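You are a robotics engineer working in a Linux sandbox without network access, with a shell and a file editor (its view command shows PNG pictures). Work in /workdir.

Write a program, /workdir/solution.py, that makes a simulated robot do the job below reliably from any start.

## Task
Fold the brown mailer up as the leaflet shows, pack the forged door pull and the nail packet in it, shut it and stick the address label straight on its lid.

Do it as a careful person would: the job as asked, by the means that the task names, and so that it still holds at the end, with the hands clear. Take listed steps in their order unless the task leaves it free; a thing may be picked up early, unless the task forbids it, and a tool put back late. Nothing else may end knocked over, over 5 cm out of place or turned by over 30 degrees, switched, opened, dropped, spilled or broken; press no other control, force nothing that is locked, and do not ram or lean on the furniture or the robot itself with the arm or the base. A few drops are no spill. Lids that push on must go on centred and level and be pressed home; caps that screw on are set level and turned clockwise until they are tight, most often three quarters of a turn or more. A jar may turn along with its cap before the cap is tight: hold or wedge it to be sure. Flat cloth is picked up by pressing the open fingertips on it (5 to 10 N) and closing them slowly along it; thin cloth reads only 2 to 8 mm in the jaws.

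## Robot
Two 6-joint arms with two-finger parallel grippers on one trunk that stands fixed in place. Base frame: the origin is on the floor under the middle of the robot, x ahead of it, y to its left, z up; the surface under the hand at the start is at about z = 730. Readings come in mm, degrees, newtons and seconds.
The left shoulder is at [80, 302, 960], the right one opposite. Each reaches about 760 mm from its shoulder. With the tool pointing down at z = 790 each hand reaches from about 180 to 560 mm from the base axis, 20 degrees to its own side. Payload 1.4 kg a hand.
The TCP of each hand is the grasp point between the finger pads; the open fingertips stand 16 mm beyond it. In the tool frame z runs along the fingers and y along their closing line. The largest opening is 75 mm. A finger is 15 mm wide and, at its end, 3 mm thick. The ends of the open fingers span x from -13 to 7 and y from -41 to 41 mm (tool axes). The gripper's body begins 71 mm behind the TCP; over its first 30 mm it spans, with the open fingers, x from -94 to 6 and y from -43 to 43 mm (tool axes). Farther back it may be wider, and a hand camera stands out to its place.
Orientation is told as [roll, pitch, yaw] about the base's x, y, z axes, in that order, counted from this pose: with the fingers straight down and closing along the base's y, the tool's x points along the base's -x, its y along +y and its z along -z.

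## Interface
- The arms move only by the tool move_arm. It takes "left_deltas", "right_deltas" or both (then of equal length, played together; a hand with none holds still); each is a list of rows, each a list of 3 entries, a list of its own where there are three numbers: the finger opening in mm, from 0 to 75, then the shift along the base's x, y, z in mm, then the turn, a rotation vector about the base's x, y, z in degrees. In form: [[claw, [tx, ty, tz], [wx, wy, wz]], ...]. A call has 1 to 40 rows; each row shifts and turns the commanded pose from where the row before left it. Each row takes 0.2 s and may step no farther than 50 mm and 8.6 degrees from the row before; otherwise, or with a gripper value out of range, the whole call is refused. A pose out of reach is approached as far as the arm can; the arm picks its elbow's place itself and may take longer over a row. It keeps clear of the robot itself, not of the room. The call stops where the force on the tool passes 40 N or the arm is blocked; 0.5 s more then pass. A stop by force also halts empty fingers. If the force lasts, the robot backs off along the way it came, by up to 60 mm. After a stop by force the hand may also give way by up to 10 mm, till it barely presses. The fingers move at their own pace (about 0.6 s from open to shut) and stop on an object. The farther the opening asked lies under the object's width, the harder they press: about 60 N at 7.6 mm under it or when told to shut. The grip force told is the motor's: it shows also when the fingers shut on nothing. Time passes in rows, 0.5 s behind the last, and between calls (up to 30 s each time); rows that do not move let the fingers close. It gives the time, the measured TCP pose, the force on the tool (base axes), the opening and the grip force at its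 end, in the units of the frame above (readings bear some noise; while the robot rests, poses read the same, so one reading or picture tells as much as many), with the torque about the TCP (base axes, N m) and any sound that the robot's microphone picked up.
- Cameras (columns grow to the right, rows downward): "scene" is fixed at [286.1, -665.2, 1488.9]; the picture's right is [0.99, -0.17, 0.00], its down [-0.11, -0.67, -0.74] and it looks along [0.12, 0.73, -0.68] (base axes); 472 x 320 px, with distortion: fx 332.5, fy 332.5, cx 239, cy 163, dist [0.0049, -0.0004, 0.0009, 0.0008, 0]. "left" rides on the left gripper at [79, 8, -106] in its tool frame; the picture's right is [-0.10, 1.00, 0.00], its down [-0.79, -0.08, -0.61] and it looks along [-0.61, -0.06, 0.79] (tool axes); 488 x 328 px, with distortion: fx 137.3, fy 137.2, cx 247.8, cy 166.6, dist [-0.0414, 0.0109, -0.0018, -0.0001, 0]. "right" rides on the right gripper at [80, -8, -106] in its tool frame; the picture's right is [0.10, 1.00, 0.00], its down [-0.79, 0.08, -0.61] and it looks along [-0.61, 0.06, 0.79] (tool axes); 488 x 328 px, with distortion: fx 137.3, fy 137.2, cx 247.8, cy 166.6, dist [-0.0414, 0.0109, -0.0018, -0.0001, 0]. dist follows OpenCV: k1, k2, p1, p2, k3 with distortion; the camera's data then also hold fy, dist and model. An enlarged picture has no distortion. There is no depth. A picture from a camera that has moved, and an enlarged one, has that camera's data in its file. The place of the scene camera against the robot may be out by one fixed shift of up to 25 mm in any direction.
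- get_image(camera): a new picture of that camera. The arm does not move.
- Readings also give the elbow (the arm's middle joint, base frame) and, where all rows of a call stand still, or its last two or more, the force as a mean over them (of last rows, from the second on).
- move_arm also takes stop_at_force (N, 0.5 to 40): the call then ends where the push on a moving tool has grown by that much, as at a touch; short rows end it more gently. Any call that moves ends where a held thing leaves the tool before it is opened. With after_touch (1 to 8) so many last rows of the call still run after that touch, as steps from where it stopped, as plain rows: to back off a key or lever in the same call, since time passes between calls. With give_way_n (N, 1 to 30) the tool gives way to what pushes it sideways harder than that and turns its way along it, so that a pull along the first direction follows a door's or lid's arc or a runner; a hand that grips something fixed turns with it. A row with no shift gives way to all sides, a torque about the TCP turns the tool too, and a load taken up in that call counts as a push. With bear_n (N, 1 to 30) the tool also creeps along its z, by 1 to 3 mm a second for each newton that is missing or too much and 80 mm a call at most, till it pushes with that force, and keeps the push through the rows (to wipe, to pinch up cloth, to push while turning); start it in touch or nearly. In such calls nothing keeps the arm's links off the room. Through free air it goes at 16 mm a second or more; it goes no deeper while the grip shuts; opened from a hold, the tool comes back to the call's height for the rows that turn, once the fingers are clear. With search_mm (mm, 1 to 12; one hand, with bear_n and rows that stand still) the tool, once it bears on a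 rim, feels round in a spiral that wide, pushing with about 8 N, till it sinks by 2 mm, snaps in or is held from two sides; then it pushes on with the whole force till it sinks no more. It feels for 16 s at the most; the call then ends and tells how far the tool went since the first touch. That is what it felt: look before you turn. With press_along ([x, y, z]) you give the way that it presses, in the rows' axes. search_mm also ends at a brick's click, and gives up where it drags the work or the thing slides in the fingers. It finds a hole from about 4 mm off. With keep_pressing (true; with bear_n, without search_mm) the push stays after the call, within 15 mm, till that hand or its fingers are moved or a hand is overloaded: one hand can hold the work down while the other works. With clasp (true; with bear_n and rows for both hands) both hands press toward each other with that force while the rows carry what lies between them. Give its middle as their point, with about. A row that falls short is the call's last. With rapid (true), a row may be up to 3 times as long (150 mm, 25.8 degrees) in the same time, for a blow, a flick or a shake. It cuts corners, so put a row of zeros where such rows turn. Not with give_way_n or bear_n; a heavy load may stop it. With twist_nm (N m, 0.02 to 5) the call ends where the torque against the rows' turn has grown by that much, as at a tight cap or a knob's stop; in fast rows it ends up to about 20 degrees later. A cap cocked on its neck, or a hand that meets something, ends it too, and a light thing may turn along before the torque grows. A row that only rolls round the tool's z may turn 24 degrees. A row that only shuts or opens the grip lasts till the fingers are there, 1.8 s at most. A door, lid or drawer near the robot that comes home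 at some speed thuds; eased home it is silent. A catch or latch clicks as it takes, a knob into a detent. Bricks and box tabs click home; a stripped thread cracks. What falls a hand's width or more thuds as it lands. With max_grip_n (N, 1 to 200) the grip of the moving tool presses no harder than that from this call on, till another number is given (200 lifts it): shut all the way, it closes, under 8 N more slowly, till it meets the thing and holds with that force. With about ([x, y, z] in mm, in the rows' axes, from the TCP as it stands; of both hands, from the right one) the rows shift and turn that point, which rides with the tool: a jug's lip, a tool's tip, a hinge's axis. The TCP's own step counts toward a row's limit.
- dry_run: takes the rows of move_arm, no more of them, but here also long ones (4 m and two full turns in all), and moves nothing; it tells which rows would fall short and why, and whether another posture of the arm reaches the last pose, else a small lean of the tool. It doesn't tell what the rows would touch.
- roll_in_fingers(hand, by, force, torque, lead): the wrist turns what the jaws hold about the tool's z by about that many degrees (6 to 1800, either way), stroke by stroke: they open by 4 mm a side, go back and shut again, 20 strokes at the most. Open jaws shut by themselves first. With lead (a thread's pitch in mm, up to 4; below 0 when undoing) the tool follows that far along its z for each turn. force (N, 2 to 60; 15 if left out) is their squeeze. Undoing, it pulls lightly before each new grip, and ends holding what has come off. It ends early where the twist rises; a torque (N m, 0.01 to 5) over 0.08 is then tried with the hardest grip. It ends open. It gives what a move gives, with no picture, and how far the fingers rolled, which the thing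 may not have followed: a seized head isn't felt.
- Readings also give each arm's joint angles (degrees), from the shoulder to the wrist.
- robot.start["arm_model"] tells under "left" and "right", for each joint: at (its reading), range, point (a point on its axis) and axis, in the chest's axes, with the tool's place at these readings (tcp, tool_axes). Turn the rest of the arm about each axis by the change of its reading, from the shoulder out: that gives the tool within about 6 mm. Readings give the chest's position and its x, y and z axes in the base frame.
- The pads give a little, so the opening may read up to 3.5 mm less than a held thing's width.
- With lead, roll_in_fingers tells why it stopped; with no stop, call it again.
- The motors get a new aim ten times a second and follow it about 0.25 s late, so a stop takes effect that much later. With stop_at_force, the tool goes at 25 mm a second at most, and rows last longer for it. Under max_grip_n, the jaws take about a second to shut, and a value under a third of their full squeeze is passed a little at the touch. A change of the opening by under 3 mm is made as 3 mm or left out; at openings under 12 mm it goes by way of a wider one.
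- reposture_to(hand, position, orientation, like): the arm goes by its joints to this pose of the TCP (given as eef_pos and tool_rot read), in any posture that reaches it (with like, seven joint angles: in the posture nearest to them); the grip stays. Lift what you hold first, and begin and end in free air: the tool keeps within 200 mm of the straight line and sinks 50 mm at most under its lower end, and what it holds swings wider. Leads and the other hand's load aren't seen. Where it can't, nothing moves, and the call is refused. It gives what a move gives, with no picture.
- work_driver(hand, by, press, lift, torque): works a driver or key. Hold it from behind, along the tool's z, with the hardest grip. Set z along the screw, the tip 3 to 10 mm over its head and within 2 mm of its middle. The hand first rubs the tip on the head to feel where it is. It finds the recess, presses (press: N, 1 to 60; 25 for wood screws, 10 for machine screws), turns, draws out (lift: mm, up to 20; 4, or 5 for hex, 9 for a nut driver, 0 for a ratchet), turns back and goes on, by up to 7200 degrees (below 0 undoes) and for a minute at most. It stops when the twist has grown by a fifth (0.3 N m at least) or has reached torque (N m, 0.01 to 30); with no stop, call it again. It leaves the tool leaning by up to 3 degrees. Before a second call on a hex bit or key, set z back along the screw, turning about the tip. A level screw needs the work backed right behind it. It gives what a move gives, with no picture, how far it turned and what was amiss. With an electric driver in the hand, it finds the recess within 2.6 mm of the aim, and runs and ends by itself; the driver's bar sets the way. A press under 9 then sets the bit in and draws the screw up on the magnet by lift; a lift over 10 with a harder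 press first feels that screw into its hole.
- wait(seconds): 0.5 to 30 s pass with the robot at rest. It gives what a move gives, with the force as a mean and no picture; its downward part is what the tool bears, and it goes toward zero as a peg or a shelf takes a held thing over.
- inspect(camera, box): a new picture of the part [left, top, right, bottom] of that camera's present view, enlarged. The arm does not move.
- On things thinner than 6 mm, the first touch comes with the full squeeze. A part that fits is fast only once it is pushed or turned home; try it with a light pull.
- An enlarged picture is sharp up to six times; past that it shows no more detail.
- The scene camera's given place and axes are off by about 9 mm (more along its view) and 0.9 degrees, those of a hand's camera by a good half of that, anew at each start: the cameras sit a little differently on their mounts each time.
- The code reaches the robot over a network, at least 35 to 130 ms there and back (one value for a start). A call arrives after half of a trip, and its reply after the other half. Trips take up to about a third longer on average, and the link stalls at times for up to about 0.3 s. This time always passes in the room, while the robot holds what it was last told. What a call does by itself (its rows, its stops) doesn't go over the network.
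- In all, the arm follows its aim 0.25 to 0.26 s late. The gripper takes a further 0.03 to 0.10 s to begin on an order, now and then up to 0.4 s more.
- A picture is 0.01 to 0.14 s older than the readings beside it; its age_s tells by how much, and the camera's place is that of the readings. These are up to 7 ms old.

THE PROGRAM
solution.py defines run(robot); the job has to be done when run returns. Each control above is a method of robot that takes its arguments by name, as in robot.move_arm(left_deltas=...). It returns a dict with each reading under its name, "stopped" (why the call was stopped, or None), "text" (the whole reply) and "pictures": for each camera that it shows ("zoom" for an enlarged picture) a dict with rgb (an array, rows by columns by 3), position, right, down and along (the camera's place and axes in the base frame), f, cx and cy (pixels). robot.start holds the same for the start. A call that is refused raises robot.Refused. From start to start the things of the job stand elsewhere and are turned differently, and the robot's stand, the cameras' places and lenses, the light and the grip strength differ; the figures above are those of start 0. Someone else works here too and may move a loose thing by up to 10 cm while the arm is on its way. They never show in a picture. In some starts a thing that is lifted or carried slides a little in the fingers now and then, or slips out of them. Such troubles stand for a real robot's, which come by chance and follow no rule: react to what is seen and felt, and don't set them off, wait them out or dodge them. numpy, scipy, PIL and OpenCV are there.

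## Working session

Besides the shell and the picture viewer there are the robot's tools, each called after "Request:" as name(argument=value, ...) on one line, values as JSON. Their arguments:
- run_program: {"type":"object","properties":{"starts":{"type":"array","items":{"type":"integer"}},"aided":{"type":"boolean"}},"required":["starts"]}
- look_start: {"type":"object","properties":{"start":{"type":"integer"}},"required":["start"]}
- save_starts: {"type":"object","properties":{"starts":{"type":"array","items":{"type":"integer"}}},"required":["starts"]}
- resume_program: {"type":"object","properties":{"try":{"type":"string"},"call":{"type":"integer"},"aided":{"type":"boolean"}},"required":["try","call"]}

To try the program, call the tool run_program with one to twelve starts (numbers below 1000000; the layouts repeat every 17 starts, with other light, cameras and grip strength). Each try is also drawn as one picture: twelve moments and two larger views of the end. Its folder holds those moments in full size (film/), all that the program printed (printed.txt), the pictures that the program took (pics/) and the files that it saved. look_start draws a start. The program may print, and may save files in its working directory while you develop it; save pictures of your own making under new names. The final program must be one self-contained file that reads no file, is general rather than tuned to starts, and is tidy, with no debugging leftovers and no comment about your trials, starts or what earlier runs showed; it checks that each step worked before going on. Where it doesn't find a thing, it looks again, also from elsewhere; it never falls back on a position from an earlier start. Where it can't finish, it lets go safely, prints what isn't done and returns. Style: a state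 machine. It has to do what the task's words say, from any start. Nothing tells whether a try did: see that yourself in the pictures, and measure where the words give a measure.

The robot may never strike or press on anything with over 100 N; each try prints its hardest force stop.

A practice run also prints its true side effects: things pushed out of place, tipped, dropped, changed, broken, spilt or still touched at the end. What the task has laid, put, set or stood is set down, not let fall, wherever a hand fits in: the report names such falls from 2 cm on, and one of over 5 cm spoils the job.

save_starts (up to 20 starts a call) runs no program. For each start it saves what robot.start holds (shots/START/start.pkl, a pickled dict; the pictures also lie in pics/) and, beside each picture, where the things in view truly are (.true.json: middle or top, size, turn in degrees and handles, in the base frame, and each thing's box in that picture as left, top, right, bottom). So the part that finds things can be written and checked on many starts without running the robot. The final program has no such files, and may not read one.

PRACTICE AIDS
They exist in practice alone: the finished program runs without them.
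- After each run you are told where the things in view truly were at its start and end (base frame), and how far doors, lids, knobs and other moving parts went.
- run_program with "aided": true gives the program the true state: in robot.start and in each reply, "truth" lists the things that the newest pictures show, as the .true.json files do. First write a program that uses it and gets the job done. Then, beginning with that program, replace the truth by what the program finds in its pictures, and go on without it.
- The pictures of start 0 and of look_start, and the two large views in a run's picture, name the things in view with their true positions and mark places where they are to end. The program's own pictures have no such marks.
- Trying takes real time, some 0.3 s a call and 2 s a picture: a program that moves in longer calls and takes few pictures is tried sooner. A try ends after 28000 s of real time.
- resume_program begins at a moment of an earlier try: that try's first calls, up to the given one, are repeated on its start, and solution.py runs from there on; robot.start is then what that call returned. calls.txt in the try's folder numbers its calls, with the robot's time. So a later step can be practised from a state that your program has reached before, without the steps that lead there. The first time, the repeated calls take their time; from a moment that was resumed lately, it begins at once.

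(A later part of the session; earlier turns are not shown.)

```bash
cd /workdir && ls && ls dev runs && cat mk
```

```text
dev
mk
mont.py
pics
rect.py
runs
shots
solution.py
start0
v
dev:
base.py
cal1.py
e1.py
e2.py
e3.py
e4.py
e5.py
e6.py
e7.py
e8.py
e9.py
flat.py
fr.py
kin.py
lay.py
mock.py
t1.py
t2.py
t3.py
t4.py

runs:
002_start4
003_start15
004_start1
005_start1
005_start9
006_start1
007_start1
008_start1
009_start1
010_start1
011_start1
012_start9
013_start9
014_start9
015_start9
016_start9
017_start9
018_start9
019_start9
020_start9
021_start9
022_start9
023_start9
#!/bin/bash
cd /workdir; cat dev/base.py dev/kin.py dev/cal1.py dev/fr.py dev/$1.py > solution.py; python3 dev/mock.py ${2:-9}
```

```bash
cd /workdir && cat dev/base.py dev/kin.py dev/cal1.py
```

```text
import numpy as np, pickle, time
import cv2
from scipy.spatial.transform import Rotation as Rot
np.set_printoptions(precision=1,suppress=True,linewidth=200)
DOWN=np.diag([-1.,1.,-1.])
def rv(v): return Rot.from_rotvec(np.asarray(v,float),degrees=True).as_matrix()
def tov(R): return Rot.from_matrix(R).as_rotvec(degrees=True)
def Rx(a): return rv([a,0,0])
def Ry(a): return rv([0,a,0])
def Rz(a): return rv([0,0,a])
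def rpy(a): return Rot.from_euler('xyz',a,degrees=True).as_matrix()@DOWN
def torpy(R): return Rot.from_matrix(R@DOWN).as_euler('xyz',degrees=True)
LOG=[]
class Bot:
    def __init__(s,robot):
        s.robot=robot; s.last=robot.start; s.cmd={}; s.claw={}
        for h in('left','right'):
            s.cmd[h]=s.pose(h); s.claw[h]=min(75.,round(s.last[h+'_gripper_width']))
        s.truth={}; s.note(robot.start)
    def note(s,r):
        for t in r.get('truth',[]): s.truth[t['name'].replace('brown mailer ','')]=t
    def pose(s,h): return np.array(s.last[h+'_eef_pos'],float),rpy(s.last[h+'_tool_rot'])
    def force(s,h): return np.array(s.last[h+'_wrist_force'])
    def path(s,paths,speed=30,turn=7,**kw):
        """paths: hand -> list of (p,R,claw) (None keeps)"""
        n=max(len(v) for v in paths.values()); rows={h:[] for h in paths}; ends={h:[] for h in paths}
        cur={h:(s.cmd[h][0],s.cmd[h][1],s.claw[h]) for h in paths}
        for i in range(n):
            nx={}
            for h,v in paths.items():
                w=tuple(v[min(i,len(v)-1)])+(None,)*3
                nx[h]=tuple(c if a is None else a for a,c in zip(w[:3],cur[h]))
            k=max(1,int(np.ceil(max(max(np.linalg.norm(nx[h][0]-cur[h][0])/speed,np.linalg.norm(tov(nx[h][1]@cur[h][1].T))/turn) for h in paths)-1e-6)))
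            for h in paths:
                dp=(np.array(nx[h][0],float)-cur[h][0])/k; dw=tov(nx[h][1]@cur[h][1].T)/k
                for j in range(k):
                    rows[h].append([float(nx[h][2]),dp.tolist(),dw.tolist()]); ends[h].append((cur[h][0]+dp*(j+1),rv(dw*(j+1))@cur[h][1]))
                cur[h]=(np.array(nx[h][0],float),nx[h][1],nx[h][2])
        N=len(next(iter(rows.values())))
        for a in range(0,N,40):
            r=s.robot.move_arm(**{h+'_deltas':v[a:a+40] for h,v in rows.items()},**kw); s.last=r; s.note(r)
            for h in paths: s.cmd[h]=ends[h][min(a+40,N)-1]; s.claw[h]=rows[h][min(a+40,N)-1][0]
            LOG.append(('move',dict(s.cmd),r))
            odd=[k for k in r if 'reach' in k or 'sound' in k or 'heard' in k]
            for k in odd: print('  !',k,r[k])
            if r['stopped'] or any('reach' in k for k in odd):
                print('  stopped',r['stopped'])
                for h in paths: s.cmd[h]=s.pose(h)
                if not kw.get('stop_at_force') and not getattr(s,'lenient',0): raise SystemExit
                break
        return r
    def go(s,h,p=None,R=None,claw=None,**kw): return s.path({h:[(p,R,claw)]},**kw)
    def rel(s,h,d,**kw): return s.go(h,s.cmd[h][0]+d,**kw)
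    def pic(s,cam,box=None,tag=''):
        r=s.robot.get_image(camera=cam) if box is None else s.robot.inspect(camera=cam,box=[int(round(b)) for b in box])
        s.note(r); p=r['pictures'][cam if box is None else 'zoom']
        LOG.append(('pic',cam,tag,p,s.last if 'pictures' not in s.last or not s.last['pictures'] else {k:v for k,v in s.last.items() if k!='pictures'},r.get('truth')))
        return p
    def zoom_at(s,cam,X,half,tag=''):
        p=s.robot.start['pictures']['scene'] if cam=='scene' else s.campic(cam)
        uv=proj(p,np.array(X,float)); d=np.linalg.norm(np.array(X)-p['position']); w=max(40,p['f']*half/d); H,W=p['rgb'].shape[:2]
        w=min(w,W/2); hh=w*H/W
        u=np.clip(uv[0],w,W-w); v=np.clip(uv[1],hh,H-hh)
        return s.pic(cam,[u-w,v-hh,u+w,v+hh],tag)
    def campic(s,h):
        if not hasattr(s,'cam0'): s.cam0={}
        if h not in s.cam0:
            st=s.robot.start; s.cam0[h]=(st['pictures'][h] if h in st.get('pictures',{}) else None)
            if s.cam0[h] is None: s.cam0[h]=(s.pic(h),s.pose(h))
            else: s.cam0[h]=(s.cam0[h],(np.array(st[h+'_eef_pos']),rpy(st[h+'_tool_rot'])))
        c,(p0,R0)=s.cam0[h]; p,R=s.pose(h); D=R@R0.T; c=dict(c)
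        c['position']=p+D@(c['position']-p0)
        for k in('right','down','along'): c[k]=D@c[k]
        return c
    def show(s,h,tag=''):
        p,R=s.pose(h); print(f"{s.last['t']:.0f}s {tag} {h[0]} p{p} e{p-s.cmd[h][0]} w{tov(R@s.cmd[h][1].T)} F{s.force(h)} g{s.last[h+'_gripper_width']}")
    def angles(s):
        print('   ang',{''.join(w[0] for w in n.split()):t['now'] for n,t in s.truth.items() if 'now' in t and abs(t['now'])>0.5}, s.truth['brown mailer']['centre'],s.truth['brown mailer']['yaw'],s.truth['brown mailer']['tilt'])
def proj(p,X):
    d=X-p['position']; z=d@p['along']; x=(d@p['right'])/z; y=(d@p['down'])/z
    if 'dist' in p:
        k1,k2,p1,p2,k3=p['dist']; r2=x*x+y*y; g=1+r2*(k1+r2*(k2+r2*k3))
        x,y=x*g+2*p1*x*y+p2*(r2+2*x*x),y*g+p1*(r2+2*y*y)+2*p2*x*y
    return np.stack([p['cx']+p['f']*x,p['cy']+p.get('fy',p['f'])*y],-1)
def run(robot):
    b=globals().get("CBot",Bot)(robot)
    try: exp(b)
    except SystemExit: print('ABORT')
    finally: pickle.dump(LOG,open('log.pkl','wb'))
class Kin:
    def __init__(s,start,h):
        m=start['arm_model'][h]; k=[0,1,3,4,5,6]; s.k=k
        C=np.array(start['chest axes']).T; c=np.array(start['chest position'])
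        s.q0=np.array(m['at'])[k]; s.rng=np.array(m['range'])[k]
        s.pt=np.array(m['point'])[k]@C.T+c; s.ax=np.array(m['axis'])[k]@C.T; s.ax/=np.linalg.norm(s.ax,axis=1)[:,None]
        s.p0=C@np.array(m['tcp'])+c; U,_,V=np.linalg.svd(C@np.array(m['tool_axes']).T); s.R0=U@V
        s.sg=np.sign(s.ax[0][2])
        s.l1=np.linalg.norm(s.pt[2]-s.pt[1]); s.l2=np.linalg.norm(s.pt[3]-s.pt[2])
        s.W0=s.pt[4]+s.ax[4]*((s.pt[5]-s.pt[4])@s.ax[4]); s.w=s.R0.T@(s.p0-s.W0); s.l3=np.linalg.norm(s.W0-s.pt[3])
        s.r0=np.linalg.norm((s.pt[1]-s.pt[0])[:2]); s.zero=np.zeros(6); s.zero=s.q0-s.raw(s.p0,s.R0)[0]
    def fk(s,q,jac=False):
        R=np.eye(3); t=np.zeros(3); A=[];P=[]
        for i in range(6):
            A.append(R@s.ax[i]); P.append(R@s.pt[i]+t)
            D=cv2.Rodrigues(s.ax[i]*np.radians(q[i]-s.q0[i]))[0]; t=t+R@(s.pt[i]-D@s.pt[i]); R=R@D
        p=R@s.p0+t
        if jac: return p,R@s.R0,np.array(A),np.array(P)
        return p,R@s.R0
    def raw(s,p,R):
        W=p-R@s.w; d=W-s.pt[0]; az=np.arctan2(d[1],d[0]); er=np.array([np.cos(az),np.sin(az),0]); et=np.array([-er[1],er[0],0])
        z=R[:,2]; side=np.arcsin(np.clip(z@et,-1,1)); pit=np.arctan2(z@er,z[2])%(2*np.pi)
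        u=np.array([np.hypot(d[0],d[1])-s.r0-s.l3*np.sin(pit),W[2]-s.pt[1][2]-s.l3*np.cos(pit)]); L=np.hypot(*u)
        over=max(0,L-(s.l1+s.l2)); L=min(L,s.l1+s.l2-1e-6)
        e=np.pi-np.arccos(np.clip((s.l1**2+s.l2**2-L*L)/(2*s.l1*s.l2),-1,1)); a=np.arctan2(u[0],u[1])-np.arcsin(s.l2*np.sin(e)/L)
        a5=-np.cos(pit)*er+np.array([0,0,np.sin(pit)]); roll=np.arctan2(R[:,1]@a5,-R[:,0]@a5)
        return np.degrees([s.sg*az,a,e,pit-a-e,-s.sg*side,s.sg*roll])+s.zero,over
    def ik(s,p,R,q=None):
        q,over=s.raw(p,R); m=np.minimum(q-s.rng[:,0],s.rng[:,1]-q).min()
        return q,over,m
CAL={'left':([-0.61,0.48,-0.99,0.94,-0.62,-0.83],[0,-.02,.37,.42,.08,.03],[6.79,-0.27,-0.37]),'right':([0.1,0.34,-0.65,-0.66,0.6,-3.47],[0,-.03,.25,.37,.28,.03],[0.67,0.8,0.01])}
class CBot(Bot):
    def __init__(s,robot):
        Bot.__init__(s,robot); s.K={h:Kin(START1,h) for h in s.cmd}; s.o=np.array([415.,78,730]); s.aim={}; s.dz={'left':0,'right':0}
        for h in s.cmd: s.aim[h]=s.true(h)
    def resume(s,run):
        L=[e for e in pickle.load(open(f'/workdir/runs/{run}/log.pkl','rb')) if e[0]=='move' and e[2]['t']<=s.last['t']+.05]; s.cmd=dict(L[-1][1]); LOG.extend(L)
        s.robot.start['pictures']={'scene':s.pic('scene')}
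    def q(s,h): return np.array(s.last[h+'_joint angles'])[[0,1,3,4,5,6]]
    def corr(s,h,p,R):
        K=s.K[h]; q,e,m=K.ik(p,R,s.q(h)); t,R_,A,P=K.fk(q,True); off,sag,b=CAL[h]
        if e>1 or m<1: print('  IK!',h,p,q,e)
        ms=[(1,1.3,(P[1]+P[2])/2),(2,1.0,(P[2]+P[3])/2),(3,.45,P[4]),(4,.4,P[5]),(5,.6,t+R_@[-43,0,-90])]
        tau=np.array([sum(A[j]@np.cross((c-P[j])/1000,[0,0,-9.81*m]) for k,m,c in ms if k>=j) for j in range(6)])
        dq=np.array(off)+tau*sag
        return np.cross(A,t-P).T@np.radians(dq)+[b[0],b[1],s.dz[h]]+np.cross([0,0,np.radians(b[2])],t-s.o), rv(A.T@dq+[0,0,b[2]])
    def true(s,h):
        p,R=s.pose(h); d,D=s.corr(h,p,R); return p+d,D@R
    def toread(s,h,p,R):
        a,B=p,R
        for i in range(2): d,D=s.corr(h,a,B); a,B=p-d,D.T@R
        return a,B
    def tp(s,paths,**kw):
        """true paths: hand -> list of (point, R, claw, tool point)"""
        P={}
        for h,v in paths.items():
            P[h]=[]
            for p,R,c,tp,*F in v:
                s.aim[h]=(np.array(p,float)-R@np.array(tp,float),R); a,B=s.toread(h,*s.aim[h])
                if F:
                    q=s.K[h].ik(a,B)[0]; t,R_,A,PP=s.K[h].fk(q,True); J=np.cross(A,(t+R_@np.array(tp,float)-PP)/1000)
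                    dq=J@F[0]/np.array([250,300,300,30,25,9]); a,B=s.K[h].fk(q+np.degrees(dq))
                P[h].append((a,B,c))
        return s.path(P,**kw)
    def tg(s,h,p,R,c,tp=(0,0,16),F=(0,0,0),**kw): return s.tp({h:[(p,R,c,tp,s.M@F)]},**kw)
    def frame(s):
        m=s.truth['brown mailer']; s.M=Rz(m['yaw']); s.c=np.array(m['centre'])*[1,1,0]+[0,0,730]
    def W(s,x,y,z): return s.c+s.M@[x,y,z]
    def tip(s,h,tp=(0,0,16),tag=''):
        p,R=s.true(h); print(f"{s.last['t']:.0f}s {tag} {h[0]} tip{s.M.T@(p+R@np.array(tp,float)-s.c)} e{s.M.T@(s.pose(h)[0]-s.cmd[h][0])} F{s.M.T@s.force(h)} g{s.last[h+'_gripper_width']}")
    def look(s,X=(0,30,30),half=260,tag=''):
        s.zoom_at('scene',s.W(*X),half,tag); s.angles()
    def touch(s,h,p,R,c,tp=(0,0,16),zs=0):
        """descend over p until it presses; sets dz so that the tip reads zs there"""
        p=np.array(p,float); s.tg(h,p+[0,0,10],R,c,tp); F0=None
        for k in range(12):
            s.tg(h,p+[0,0,6-2.5*k],R,c,tp); f=s.force(h)[2]
            F0=f if F0 is None else F0
            if f>6: break
        a,B=s.true(h); z=(a+B@np.array(tp,float))[2]-730+(f-3)*0.08; s.dz[h]+=zs-z; print('touch',h,round(zs-z,1),f)
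START1={'arm_model': {'left': {'at': [-0.4, 13.91, 0.0, 96.68, 69.04, 90.01, -1.07], 'range': [[-148.0, 173.0], [-88.0, 118.0], [0.0, 0.0], [2.0, 175.0], [-88.0, 88.0], [2.0, 178.0], [-118.0, 118.0]], 'point': [[60.0, 300.0, -40.9], [80.0, 300.1, 0.0], [80.0, 300.1, 0.0], [143.5, 300.6, 256.3], [393.9, 302.3, 226.3], [433.9, 302.6, 152.5], [394.6, 302.4, 117.0]], 'axis': [[0.0, 0.0, -1.0], [-0.007, 1.0, 0.0], [0.0, 0.0, 0.0], [-0.007, 1.0, 0.0], [-0.007, 1.0, 0.0], [1.0, 0.007, 0.0065], [-0.0065, -0.0002, 1.0]], 'slides': [False, False, False, False, False, False, False], 'tcp': [351.5, 302.9, -14.3], 'tool_axes': [[-0.9999, 0.0116, -0.0065], [0.0116, 0.9999, 0.0003], [0.0065, 0.0002, -1.0]]}, 'right': {'at': [43.98, 16.86, 0.0, 85.95, 76.78, 90.32, 43.62], 'range': [[-148.0, 173.0], [-88.0, 118.0], [0.0, 0.0], [2.0, 175.0], [-88.0, 88.0], [2.0, 178.0], [-118.0, 118.0]], 'point': [[60.0, -300.0, -40.9], [74.4, -286.1, 0.0], [74.4, -286.1, 0.0], [129.5, -232.9, 252.7], [311.0, -57.8, 256.8], [339.8, -30.0, 183.1], [311.7, -57.4, 147.6]], 'axis': [[0.0, 0.0, 1.0], [-0.6944, 0.7196, 0.0], [0.0, 0.0, 0.0], [-0.6944, 0.7196, 0.0], [-0.6944, 0.7196, 0.0], [-0.7196, -0.6944, -0.0071], [0.009, 0.0009, -1.0]], 'slides': [False, False, False, False, False, False, False], 'tcp': [268.9, -57.6, 16.2], 'tool_axes': [[-0.9999, -0.0062, -0.009], [-0.0062, 1.0, 0.0009], [0.009, 0.0009, -1.0]]}}, 'chest axes': [[1.0, 0.0004, 0.0], [-0.0004, 1.0, 0.0], [0.0, 0.0, 1.0]], 'chest position': [0.1, -0.1, 960.0]}
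```

```bash
cd /workdir && cat dev/fr.py dev/e9.py dev/mock.py dev/flat.py
```

```text
from collections import namedtuple
Goal=namedtuple('Goal','p R claw tip force')
class Frame:
    def __init__(s,o,yaw,cam=None,arm=None):
        s.o=np.array([o[0],o[1],730.]); s.yaw=yaw; s.M=Rz(yaw); s.cam=cam; s.dz=0
        if cam is None: s.cam=min((1,-1),key=lambda c:abs(arm.ik(s.o,Rz(yaw-90*c)@DOWN)[0][5]))
    def sub(s,u,v,turn,cam=None,arm=None): return Frame(s.pt(u,v,0),s.yaw+turn,cam,arm)
    def pt(s,u,v,z): return s.o+s.M@[u,v,z]
    def at(s,u,v,z,lean=0,claw=0,finger=0,force=(0,0,0),tilt=0,spin=0):
        return Goal(s.pt(u,v,z+s.dz),s.M@Ry(lean)@Rx(-tilt)@Rz(spin-90*s.cam)@DOWN,claw,(1,s.cam*finger*claw/2,16),s.M@np.array(force,float))
class XB(CBot):
    def mv(s,h,*g,**k): return s.tp({h:list(g)},**k)
    def box(s,cam='scene'):
        if cam=='scene': s.zoom_at('scene',np.array(s.truth['brown mailer']['centre'])+[0,0,50],230)
        else: s.pic(cam)
        s.frame(); m=s.truth['brown mailer']; return Frame(m['centre'],m['yaw'],1)
    def say(s,tag,h=None,f=None,keys=None,cam='scene'):
        s.box(cam); o=''
        if h: p,R=s.true(h); o=f"{h[0]} tip{f.M.T@(p+R@[1,0,16]-f.o)} F{f.M.T@s.force(h)} g{s.last[h+'_gripper_width']}"
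        m=s.truth['brown mailer']
        print(f"{s.last['t']:.0f} {tag}",o,' '.join(f"{''.join(w[0] for w in n.split())}{t['now']:.0f}" for n,t in s.truth.items() if 'now' in t and abs(t['now'])>2),[int(c) for c in m['centre']],int(m['yaw']),m['tilt'] or '')
    def press(s,goals,target=12):
        """goals: hand -> function of dz; returns the dz at which each presses"""
        dz={h:2. for h in goals}
        for k in range(8):
            s.tp({h:[g(dz[h])] for h,g in goals.items()},speed=3); todo=[h for h in goals if s.force(h)[2]<target]
            if not todo: break
            for h in todo: dz[h]-=np.clip((target+2-s.force(h)[2])/4.5,1,2.5)
        return dz
CBot=XB
def polar(r,a): return -r*np.cos(np.radians(a)),r*np.sin(np.radians(a))
def drag(b,to,yaw,pl,pr):
    B=b.box(); P={'left':pl,'right':pr}; Rh={'left':Rx(-8)@Rz(-20)@DOWN,'right':Rx(8)@Rz(20)@DOWN}
    def g(h,t,z,F=np.zeros(3)):
        f=Frame(B.o[:2]+t*(np.array(to)-B.o[:2]),B.yaw+t*(yaw-B.yaw),1); return Goal(f.pt(*P[h],z),Rh[h],0,(1,0,16),F)
    b.tp({h:[g(h,0,70),g(h,0,12)] for h in P})
    dz=b.press({h:(lambda z,h=h:g(h,0,z)) for h in P},9); n=int(max(np.linalg.norm(g(h,1,0).p-g(h,0,0).p) for h in P)/35)+1
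    for k in range(1,n+1):
        b.tp({h:[g(h,k/n,dz[h],4*(lambda d:d/np.linalg.norm(d))(g(h,k/n,0).p-g(h,(k-1)/n,0).p))] for h in P},speed=12)
        for h in P: dz[h]+=np.clip((b.force(h)[2]-11)/6,-1.5,1.5)
    b.tp({h:[g(h,1,8),g(h,1,70)] for h in P}); b.say('drag')
def lift_edge(b,h,f,L,top,lean=-14,push=10,v=0,R=None):
    """f: origin on the hinge, u inward; the edge lies at u=-L"""
    R=R or L
    b.mv(h,f.at(-L-6,v,35,lean,36,-1),f.at(-L-6,v,9,lean,36,-1))
    dz=b.press({h:lambda z:f.at(-L-6,v,z-1,lean,36,-1)},13)[h]-1
    p,Rt=b.true(h); f.dz=(p+Rt@f.at(0,0,0,lean,36,-1).tip)[2]-730+1.2
    b.mv(h,f.at(-L,v,dz-f.dz,lean,36,-1,(push,0,0)),speed=5)
    b.mv(h,f.at(-L,v,6,lean,36,-1,(push,0,0)),speed=2)
    A=np.linspace(12,top,4); b.mv(h,*[f.at(R-L+polar(R,a)[0],v,polar(R,a)[1],lean,36,-1,(push*np.cos(np.radians(a))**.5,0,0)) for a in A],speed=4)
    b.say('lifted',h,f)
    b.mv(h,f.at(-L-16,v,polar(R,top)[1]+2,lean,36,-1),speed=15)
def exp(b):
    b.dz['left']=1; F,K='left','right'
    drag(b,(420,110),-160,(-130,-20),(70,150))
    B=b.box(); fk=B.sub(0,54,-90,arm=b.K[K])
    b.tp({K:[fk.at(12,-25,70,-38),fk.at(12,-25,8,-38)],F:[B.sub(0,-54,90,arm=b.K[F]).at(-57,25,70,-14,36,-1)]})
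    b.mv(K,fk.at(12,-25,3,-38),fk.at(12,-25,2,-38,force=(0,0,-15)),speed=5); b.say('hold',K,fk)
    B=b.box(); ff=B.sub(0,-54,90,arm=b.K[F]); V=25
    lift_edge(b,F,ff,51,52,v=V); b.say('rel',F,ff)
    if b.truth['front wall']['now']<10: return
    b.mv(F,ff.at(-64,V,20,-30,36,-1),ff.at(-60,V,5,-30,36,-1),speed=12)
    b.mv(F,ff.at(-42,V,5,-30,36,-1),*[ff.at(polar(38,a)[0],V,polar(38,a)[1],-30,36,-1) for a in(25,45)],speed=5); b.say('45',F,ff)
"""kinematic mock: python3 dev/mock.py [start | run_dir call]"""
import sys,pickle,json,os,numpy as np,runpy,io,contextlib
G={}
for f in('base','kin'): exec(open(f'/workdir/dev/{f}.py').read(),G)
class Refused(Exception): pass
class Mock:
    Refused=Refused
    def __init__(s,n):
        s.start=pickle.load(open(f'/workdir/shots/{n}/start.pkl','rb')); T={}
        for c in['scene','left','right']:
            for t in json.load(open(f'/workdir/shots/{n}/pics/000_{c}.true.json'))['things']: T[t['name']]=t
        s.start['truth']=list(T.values()); s.r={k:v for k,v in s.start.items() if k not in('arm_model','scene','left','right')}; s.r['pictures']={}
        s.K={h:G['Kin'](s.start,h) for h in('left','right')}; s.q={h:s.K[h].q0 for h in s.K}; s.P={h:(np.array(s.r[h+'_eef_pos']),G['rpy'](s.r[h+'_tool_rot'])) for h in s.K}; s.n=0
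    def move_arm(s,**k):
        s.r=dict(s.r); s.n+=1
        for h in s.K:
            rows=k.get(h+'_deltas')
            if not rows: continue
            assert 1<=len(rows)<=40; p,R=s.P[h]; worst=(99,)
            for c,d,w in rows:
                assert 0<=c<=75 and np.linalg.norm(d)<=50.001 and np.linalg.norm(w)<=8.6,(c,d,w)
                p=p+d; R=G['rv'](w)@R; s.q[h],e,m=s.K[h].ik(p,R,s.q[h])
                if e>1: m=-e
                if m<worst[0]: worst=(m,s.q[h])
            if worst[0]<3: print('MOCK reach',s.n,h,worst,file=sys.stderr)
            s.P[h]=(p,R); s.r[h+'_eef_pos']=p.tolist(); s.r[h+'_tool_rot']=G['torpy'](R).tolist(); s.r[h+'_gripper_width']=c
            s.r[h+'_joint angles']=np.insert(s.q[h],2,0).tolist(); n=len(rows)
        s.r['t']+=.6+.2*n; return s.r
    def wait(s,seconds): return s.r
    def get_image(s,camera): return {'pictures':{camera:s.start['pictures'][camera]},'truth':s.start['truth']}
    def inspect(s,camera,box): return {'pictures':{'zoom':s.start['pictures'][camera]},'truth':s.start['truth']}
os.chdir('/tmp'); m=Mock(int(sys.argv[1]) if len(sys.argv)>1 else 1); buf=io.StringIO()
with contextlib.redirect_stdout(buf): runpy.run_path('/workdir/solution.py')['run'](m)
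print('mock ok',m.n,'moves',round(m.r['t']),'s')
HALF=np.array([(10.7,-105),(85.3,-105),(85.3,-103),(110.5,-100.7),(134.7,-87),(134.7,-61),(131,-57.3),(131,-55.3),(139.4,-55.3),(139.4,-51.3),(195,-48),(195,48),(139.4,51.3),(139.4,55.3),(131,55.3),(131,57.3),(134.7,61),(134.7,87),(110.5,100.7),(85.3,103),(85.3,105),(77.5,105),(77.5,107.3),(85,109),(97.5,118),(108,132),(118.7,151),(118.7,187.5),(77.5,201.5),(77.5,209.5),(72.5,209.5),(72.5,233),(71,241),(66.6,247.4),(60,251.8),(52.5,253.3)],float)
NOTCH=np.array([(-7.6,-97.4),(0,-94.3),(7.6,-97.4)])
OUTLINE=np.vstack([HALF,HALF[::-1]*[-1,1],NOTCH])
def samples(poly,step,minlen=6):
    P=[];T=[]
    for a,b in zip(poly,np.roll(poly,-1,0)):
        L=np.linalg.norm(b-a)
        if L<minlen: continue
        n=max(1,int(L/step))
        for k in range(n): P.append(a+(b-a)*(k+.5)/n); T.append((b-a)/L)
    return np.array(P),np.array(T)
OP,OT=samples(OUTLINE,5)
LP=[];LT=[]
for sx in(1,-1):
    for sy in(1,-1):
        for y in(21,25,29,33,36): LP.append((sx*81.6,sy*y)); LT.append((0,1))
        for x in range(97,130,4): LP.append((sx*x,sy*56.3)); LT.append((1,0))
LP=np.array(LP,float);LT=np.array(LT,float)
def feats(rgb):
    g=cv2.GaussianBlur(rgb.astype(np.float32),(0,0),0.8)+2; l=np.log(g)
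    return l[...,0]-l[...,1]+0.3*(l[...,1]-l[...,2]), np.log(g.mean(2))
def samp(img,uv):
    sh=uv.shape[:-1]; uv=uv.reshape(-1,uv.shape[-2],2).astype(np.float32)
    return cv2.remap(img,uv[...,0],uv[...,1],cv2.INTER_LINEAR,borderMode=cv2.BORDER_CONSTANT,borderValue=np.nan).reshape(sh)
def moved(cam,x,about):
    D=rv(x[3:6]); c=dict(cam); c['position']=about+D@(cam['position']-about)+x[:3]
    for k in('right','down','along'): c[k]=D@cam[k]
    return c
def fit_cam(cam,o,yaw,tcp,x0=None,dbg=False):
    C,Lm=feats(cam['rgb']); R=Rz(yaw); W=lambda P,z:np.c_[P,np.full(len(P),z)]@R.T+o
    X=np.vstack([W(OP,1.8),W(LP,2.0)]); T=np.vstack([W(OT,0),W(LT,0)])-o; no=len(OP)
    x=np.zeros(6) if x0 is None else x0.copy()
    for rng in(14,14,10,7,5,4,3,3):
        c=moved(cam,x,tcp); uv=proj(c,X); t=proj(c,X+T)-uv; sc=np.linalg.norm(t,axis=1); t/=sc[:,None]; n=np.c_[-t[:,1],t[:,0]]
        d=X-c['position']; front=(d@c['along'])>0.35*np.linalg.norm(d,axis=1)
        ks=np.arange(-rng-4,rng+4.01,0.5); G=uv[:,None]+ks[None,:,None]*n[:,None]
        A=sum(samp(C,G+a*t[:,None]) for a in(-1.5,0,1.5))/3; B=sum(samp(Lm,G+a*t[:,None]) for a in(-1.5,0,1.5))/3
        from scipy.ndimage import gaussian_filter1d as g1
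        S=np.where(np.arange(len(X))[:,None]<no,-g1(A,3,order=1,axis=1)*7.5,g1(B,2.5,order=2,axis=1)*6)
        dark=B<np.nanmedian(B)-0.9
        S[:no][g1(dark[:no].astype(float),4,axis=1)>0.15]=0
        S=np.nan_to_num(S)[:,8:-8]; kk=ks[8:-8]
        j=np.argmax(np.minimum(S,0.15)*(1-0.4*(kk/rng)**2),1); ii=np.arange(len(X))
        for _ in range(3):
            j=np.clip(j,1,len(kk)-2); j=j+np.where(S[ii,j+1]>S[ii,j],1,np.where(S[ii,j-1]>S[ii,j],-1,0))
        j=np.clip(j,1,len(kk)-2); a,b_,c_=S[ii,j-1],S[ii,j],S[ii,j+1]
        off=kk[j]+0.5*np.clip(0.5*(a-c_)/np.minimum(a-2*b_+c_,-1e-6),-1,1); ok=front&(b_>0.03)&(j>1)&(j<len(kk)-2)
        tg=uv+off[:,None]*n
        for it in range(4):
            f=lambda x:((proj(moved(cam,x,tcp),X[ok])-tg[ok])*n[ok]).sum(1)
            r=f(x); J=np.stack([(f(x+np.eye(6)[k]*.1)-r)/.1 for k in range(6)],1)
            w=1/(1+(r/(max(0.6,rng/5)))**2); Pi=np.diag([1/8**2]*3+[1/4**2]*3)*rng/3
            H=J.T@(J*w[:,None])+Pi; x=x-np.linalg.solve(H,J.T@(w*r)+Pi@x)
    if dbg: return x,w.sum(),H,proj(moved(cam,x,tcp),X)[front],tg[ok]
    return x,w.sum(),H
```

View /workdir/start0/pics/000_scene.png

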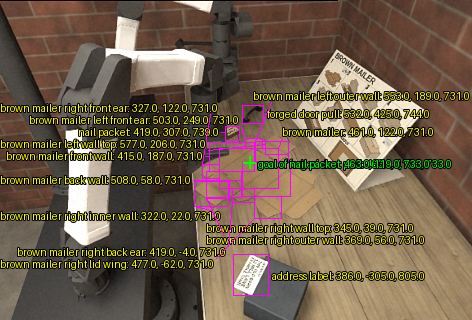

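Request:
run_program(starts=[9], aided=true)

```text
start 9: the program ran to its end; ended at 35 s after 33 calls; force stops 0; side effects: pc box is still touched; picture: runs/024_start9/film.png
truly, at the start (base frame, mm): brown mailer middle [415.0, 78.0, 731.0], turned -111.0 degrees; forged door pull middle [519.0, 365.0, 744.0], turned 118.0 degrees; brown mailer inside top [419.0, 77.0, 733.0], turned -111.0 degrees; nail packet middle [407.0, 354.0, 739.0], turned 157.0 degrees; address label middle [586.0, -218.0, 805.0], turned -87.0 degrees; brown mailer left front ear middle [381.0, 207.0, 731.0], turned to -0.0 degrees (shut 90.0, open 0.0); brown mailer right front ear middle [303.0, 5.0, 731.0], turned to -0.0 degrees (shut 90.0, open 0.0); brown mailer left inner wall middle [477.0, 238.0, 731.0], turned to 0.0 degrees (shut 90.0, open 0.0); brown mailer right inner wall middle [353.0, -82.0, 731.0], turned to 0.0 degrees (shut 90.0, open 0.0); brown mailer left wall top middle [466.0, 211.0, 731.0], turned to 0.0 degrees (shut 90.0, open 0.0); brown mailer right wall top middle [363.0, -55.0, 731.0], turned to 0.0 degrees (shut 90.0, open 0.0); brown mailer left outer wall middle [456.0, 184.0, 731.0], turned to -0.0 degrees (shut 90.0, open 0.0); brown mailer right outer wall middle [374.0, -28.0, 731.0], turned to -0.0 degrees (shut 90.0, open 0.0); brown mailer front wall middle [341.0, 107.0, 731.0], turned to 0.0 degrees (shut 90.0, open 0.0); brown mailer right back ear middle [449.0, -51.0, 731.0], turned to 0.0 degrees (shut 90.0, open 0.0); brown mailer left back ear middle [527.0, 151.0, 731.0], turned to 0.0 degrees (shut 90.0, open 0.0)
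truly, at the end (base frame, mm): brown mailer middle [429.0, 97.0, 731.0], turned -148.0 degrees; forged door pull middle [519.0, 365.0, 744.0], turned 118.0 degrees; brown mailer inside top [431.0, 94.0, 733.0], turned -148.0 degrees; nail packet middle [407.0, 354.0, 739.0], turned 157.0 degrees; address label middle [586.0, -218.0, 805.0], turned -87.0 degrees; brown mailer back wall middle [471.0, 30.0, 731.0], turned to 0.0 degrees (shut 90.0, open 0.0); brown mailer front wall middle [386.0, 164.0, 732.0], turned to 0.2 degrees (shut 90.0, open 0.0); brown mailer right back ear middle [379.0, -27.0, 732.0], turned to 0.2 degrees (shut 90.0, open 0.0); brown mailer right outer wall middle [332.0, 36.0, 732.0], turned to 0.5 degrees (shut 90.0, open 0.0); brown mailer left front ear middle [478.0, 221.0, 732.0], turned to 0.0 degrees (shut 90.0, open 0.0); brown mailer lid middle [513.0, -35.0, 732.0], turned to 0.2 degrees (shut 90.0, open 0.0); brown mailer right wall top middle [308.0, 21.0, 732.0], turned to 0.0 degrees (shut 90.0, open 0.0); brown mailer right lid wing middle [433.0, -88.0, 732.0], turned to 0.0 degrees (shut 90.0, open 0.0); brown mailer right inner wall middle [284.0, 6.0, 732.0], turned to 0.0 degrees (shut 90.0, open 0.0); brown mailer right front ear middle [295.0, 105.0, 732.0], turned to 0.1 degrees (shut 90.0, open 0.0); brown mailer left back ear middle [562.0, 90.0, 732.0], turned to 0.1 degrees (shut 90.0, open 0.0)
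truly, parts that move: brown mailer left front ear turns from 90 (shut) to 0 (open) degrees: -0 at the start, -0 to -0 on the way, 0 at the end; brown mailer right front ear turns from 90 (shut) to 0 (open) degrees: -0 at the start, -0 to 0.1 on the way, 0.1 at the end; brown mailer left inner wall turns from 90 (shut) to 0 (open) degrees: 0 at the start, 0 to 0 on the way, -0 at the end; brown mailer right inner wall turns from 90 (shut) to 0 (open) degrees: 0 at the start, 0 to 0 on the way, 0 at the end; brown mailer left wall top turns from 90 (shut) to 0 (open) degrees: 0 at the start, 0 to 0.4 on the way, 0.4 at the end; brown mailer right wall top turns from 90 (shut) to 0 (open) degrees: 0 at the start, 0 to 0 on the way, 0 at the end; brown mailer left outer wall turns from 90 (shut) to 0 (open) degrees: -0 at the start, -0.1 to 1 on the way, 1 at the end; brown mailer right outer wall turns from 90 (shut) to 0 (open) degrees: -0 at the start, -0 to 1.4 on the way, 0.5 at the end
884
  IK! right [530.9 -43.  757.9] [25.9 86.  13.8 76.8 82.8  6.1] 29.792858737155484
  IK! right [528.8 -40.6 760.8] [25.8 85.7 13.8 77.  82.2  9.6] 28.658286038441474
  IK! right [530.9 -43.  747.9] [25.9 87.  13.8 75.7 82.8  6.1] 29.179993767150677
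  IK! right [528.8 -40.6 750.8] [25.8 86.8 13.8 75.9 82.2  9.6] 28.04467991205331
  IK! right [530.9 -43.  745.8] [25.9 87.2 13.8 75.5 82.8  6.1] 29.076113344796795
  IK! right [528.8 -40.5 748.7] [25.8 87.  13.8 75.7 82.2  9.6] 27.940692124290422
  IK! right [530.9 -43.  744.1] [25.9 87.4 13.8 75.3 82.8  6.1] 28.99400830295599
  IK! right [528.9 -40.5 746.9] [25.8 87.2 13.8 75.5 82.2  9.6] 27.858508251643343
  IK! right [530.9 -43.  742.8] [25.9 87.5 13.8 75.2 82.8  6.1] 28.940176920402905
  IK! right [528.9 -40.5 745.7] [25.8 87.3 13.8 75.4 82.2  9.6] 27.80462870535905
  IK! right [530.9 -43.  741.8] [25.9 87.6 13.8 75.1 82.8  6.1] 28.89452159447228
  IK! right [528.9 -40.5 744.6] [25.8 87.4 13.8 75.3 82.2  9.6] 27.758935119592934
  IK! right [530.9 -43.  740.8] [25.9 87.8 13.8 75.  82.8  6.1] 28.85450580669942
  IK! right [528.9 -40.5 743.6] [25.8 87.5 13.8 75.2 82.2  9.6] 27.71888805741321
  IK! right [530.9 -43.  740.8] [25.9 87.8 13.8 75.  82.8  6.1] 28.85450580669942
  IK! right [528.9 -40.5 743.6] [25.8 87.5 13.8 75.2 82.2  9.6] 27.71888805741321
  IK! right [530.9 -43.  739.8] [25.9 87.9 13.8 74.9 82.8  6.1] 28.816321621282782
  IK! right [528.9 -40.5 742.6] [25.8 87.6 13.8 75.1 82.2  9.6] 27.68067629767245
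  IK! left [536.3 175.1 815.9] [12.7 79.2 13.8 85.2 82.2 -7.2] 1.113241783652029
16 drag   [427, 99, 732] -146 
  IK! right [477.5  70.6 812.6] [31.3 84.3 13.8 84.  52.1 -3.5] 67.18225675494955
  IK! right [475.   72.  817.7] [31.1 84.1 13.8 84.3 51.4  0. ] 66.00428010032101
  IK! right [477.5  70.6 750.6] [31.3 90.4 13.8 77.9 52.1 -3.5] 64.35254526121412
  IK! right [475.2  72.1 755.7] [31.1 90.2 13.8 78.2 51.4  0. ] 63.17088559709191
  IK! right [477.5  70.6 745.6] [31.3 90.9 13.8 77.4 52.1 -3.5] 64.4122618769826
  IK! right [475.3  72.1 750.7] [31.1 90.7 13.8 77.7 51.4  0. ] 63.230823088940156
  IK! right [477.5  70.6 744.6] [31.3 91.  13.8 77.3 52.1 -3.5] 64.42937057815413
  IK! right [475.3  72.1 749.7] [31.1 90.8 13.8 77.6 51.4  0. ] 63.2479853139572
21 hold r tip[13.  40.4 -0. ] F[-3.1 -2.3 13.2] g0.0  [427, 99, 731] -146 
33 lifted l tip[-23.2  26.8  38.8] F[-8.2  2.3 -4.4] g36.8 fw10 bw10 [428, 97, 740] -147 9
35 rel l tip[-46.6  25.6  44.8] F[ 4.7  3.1 -2.9] g36.0  [429, 97, 731] -148
```

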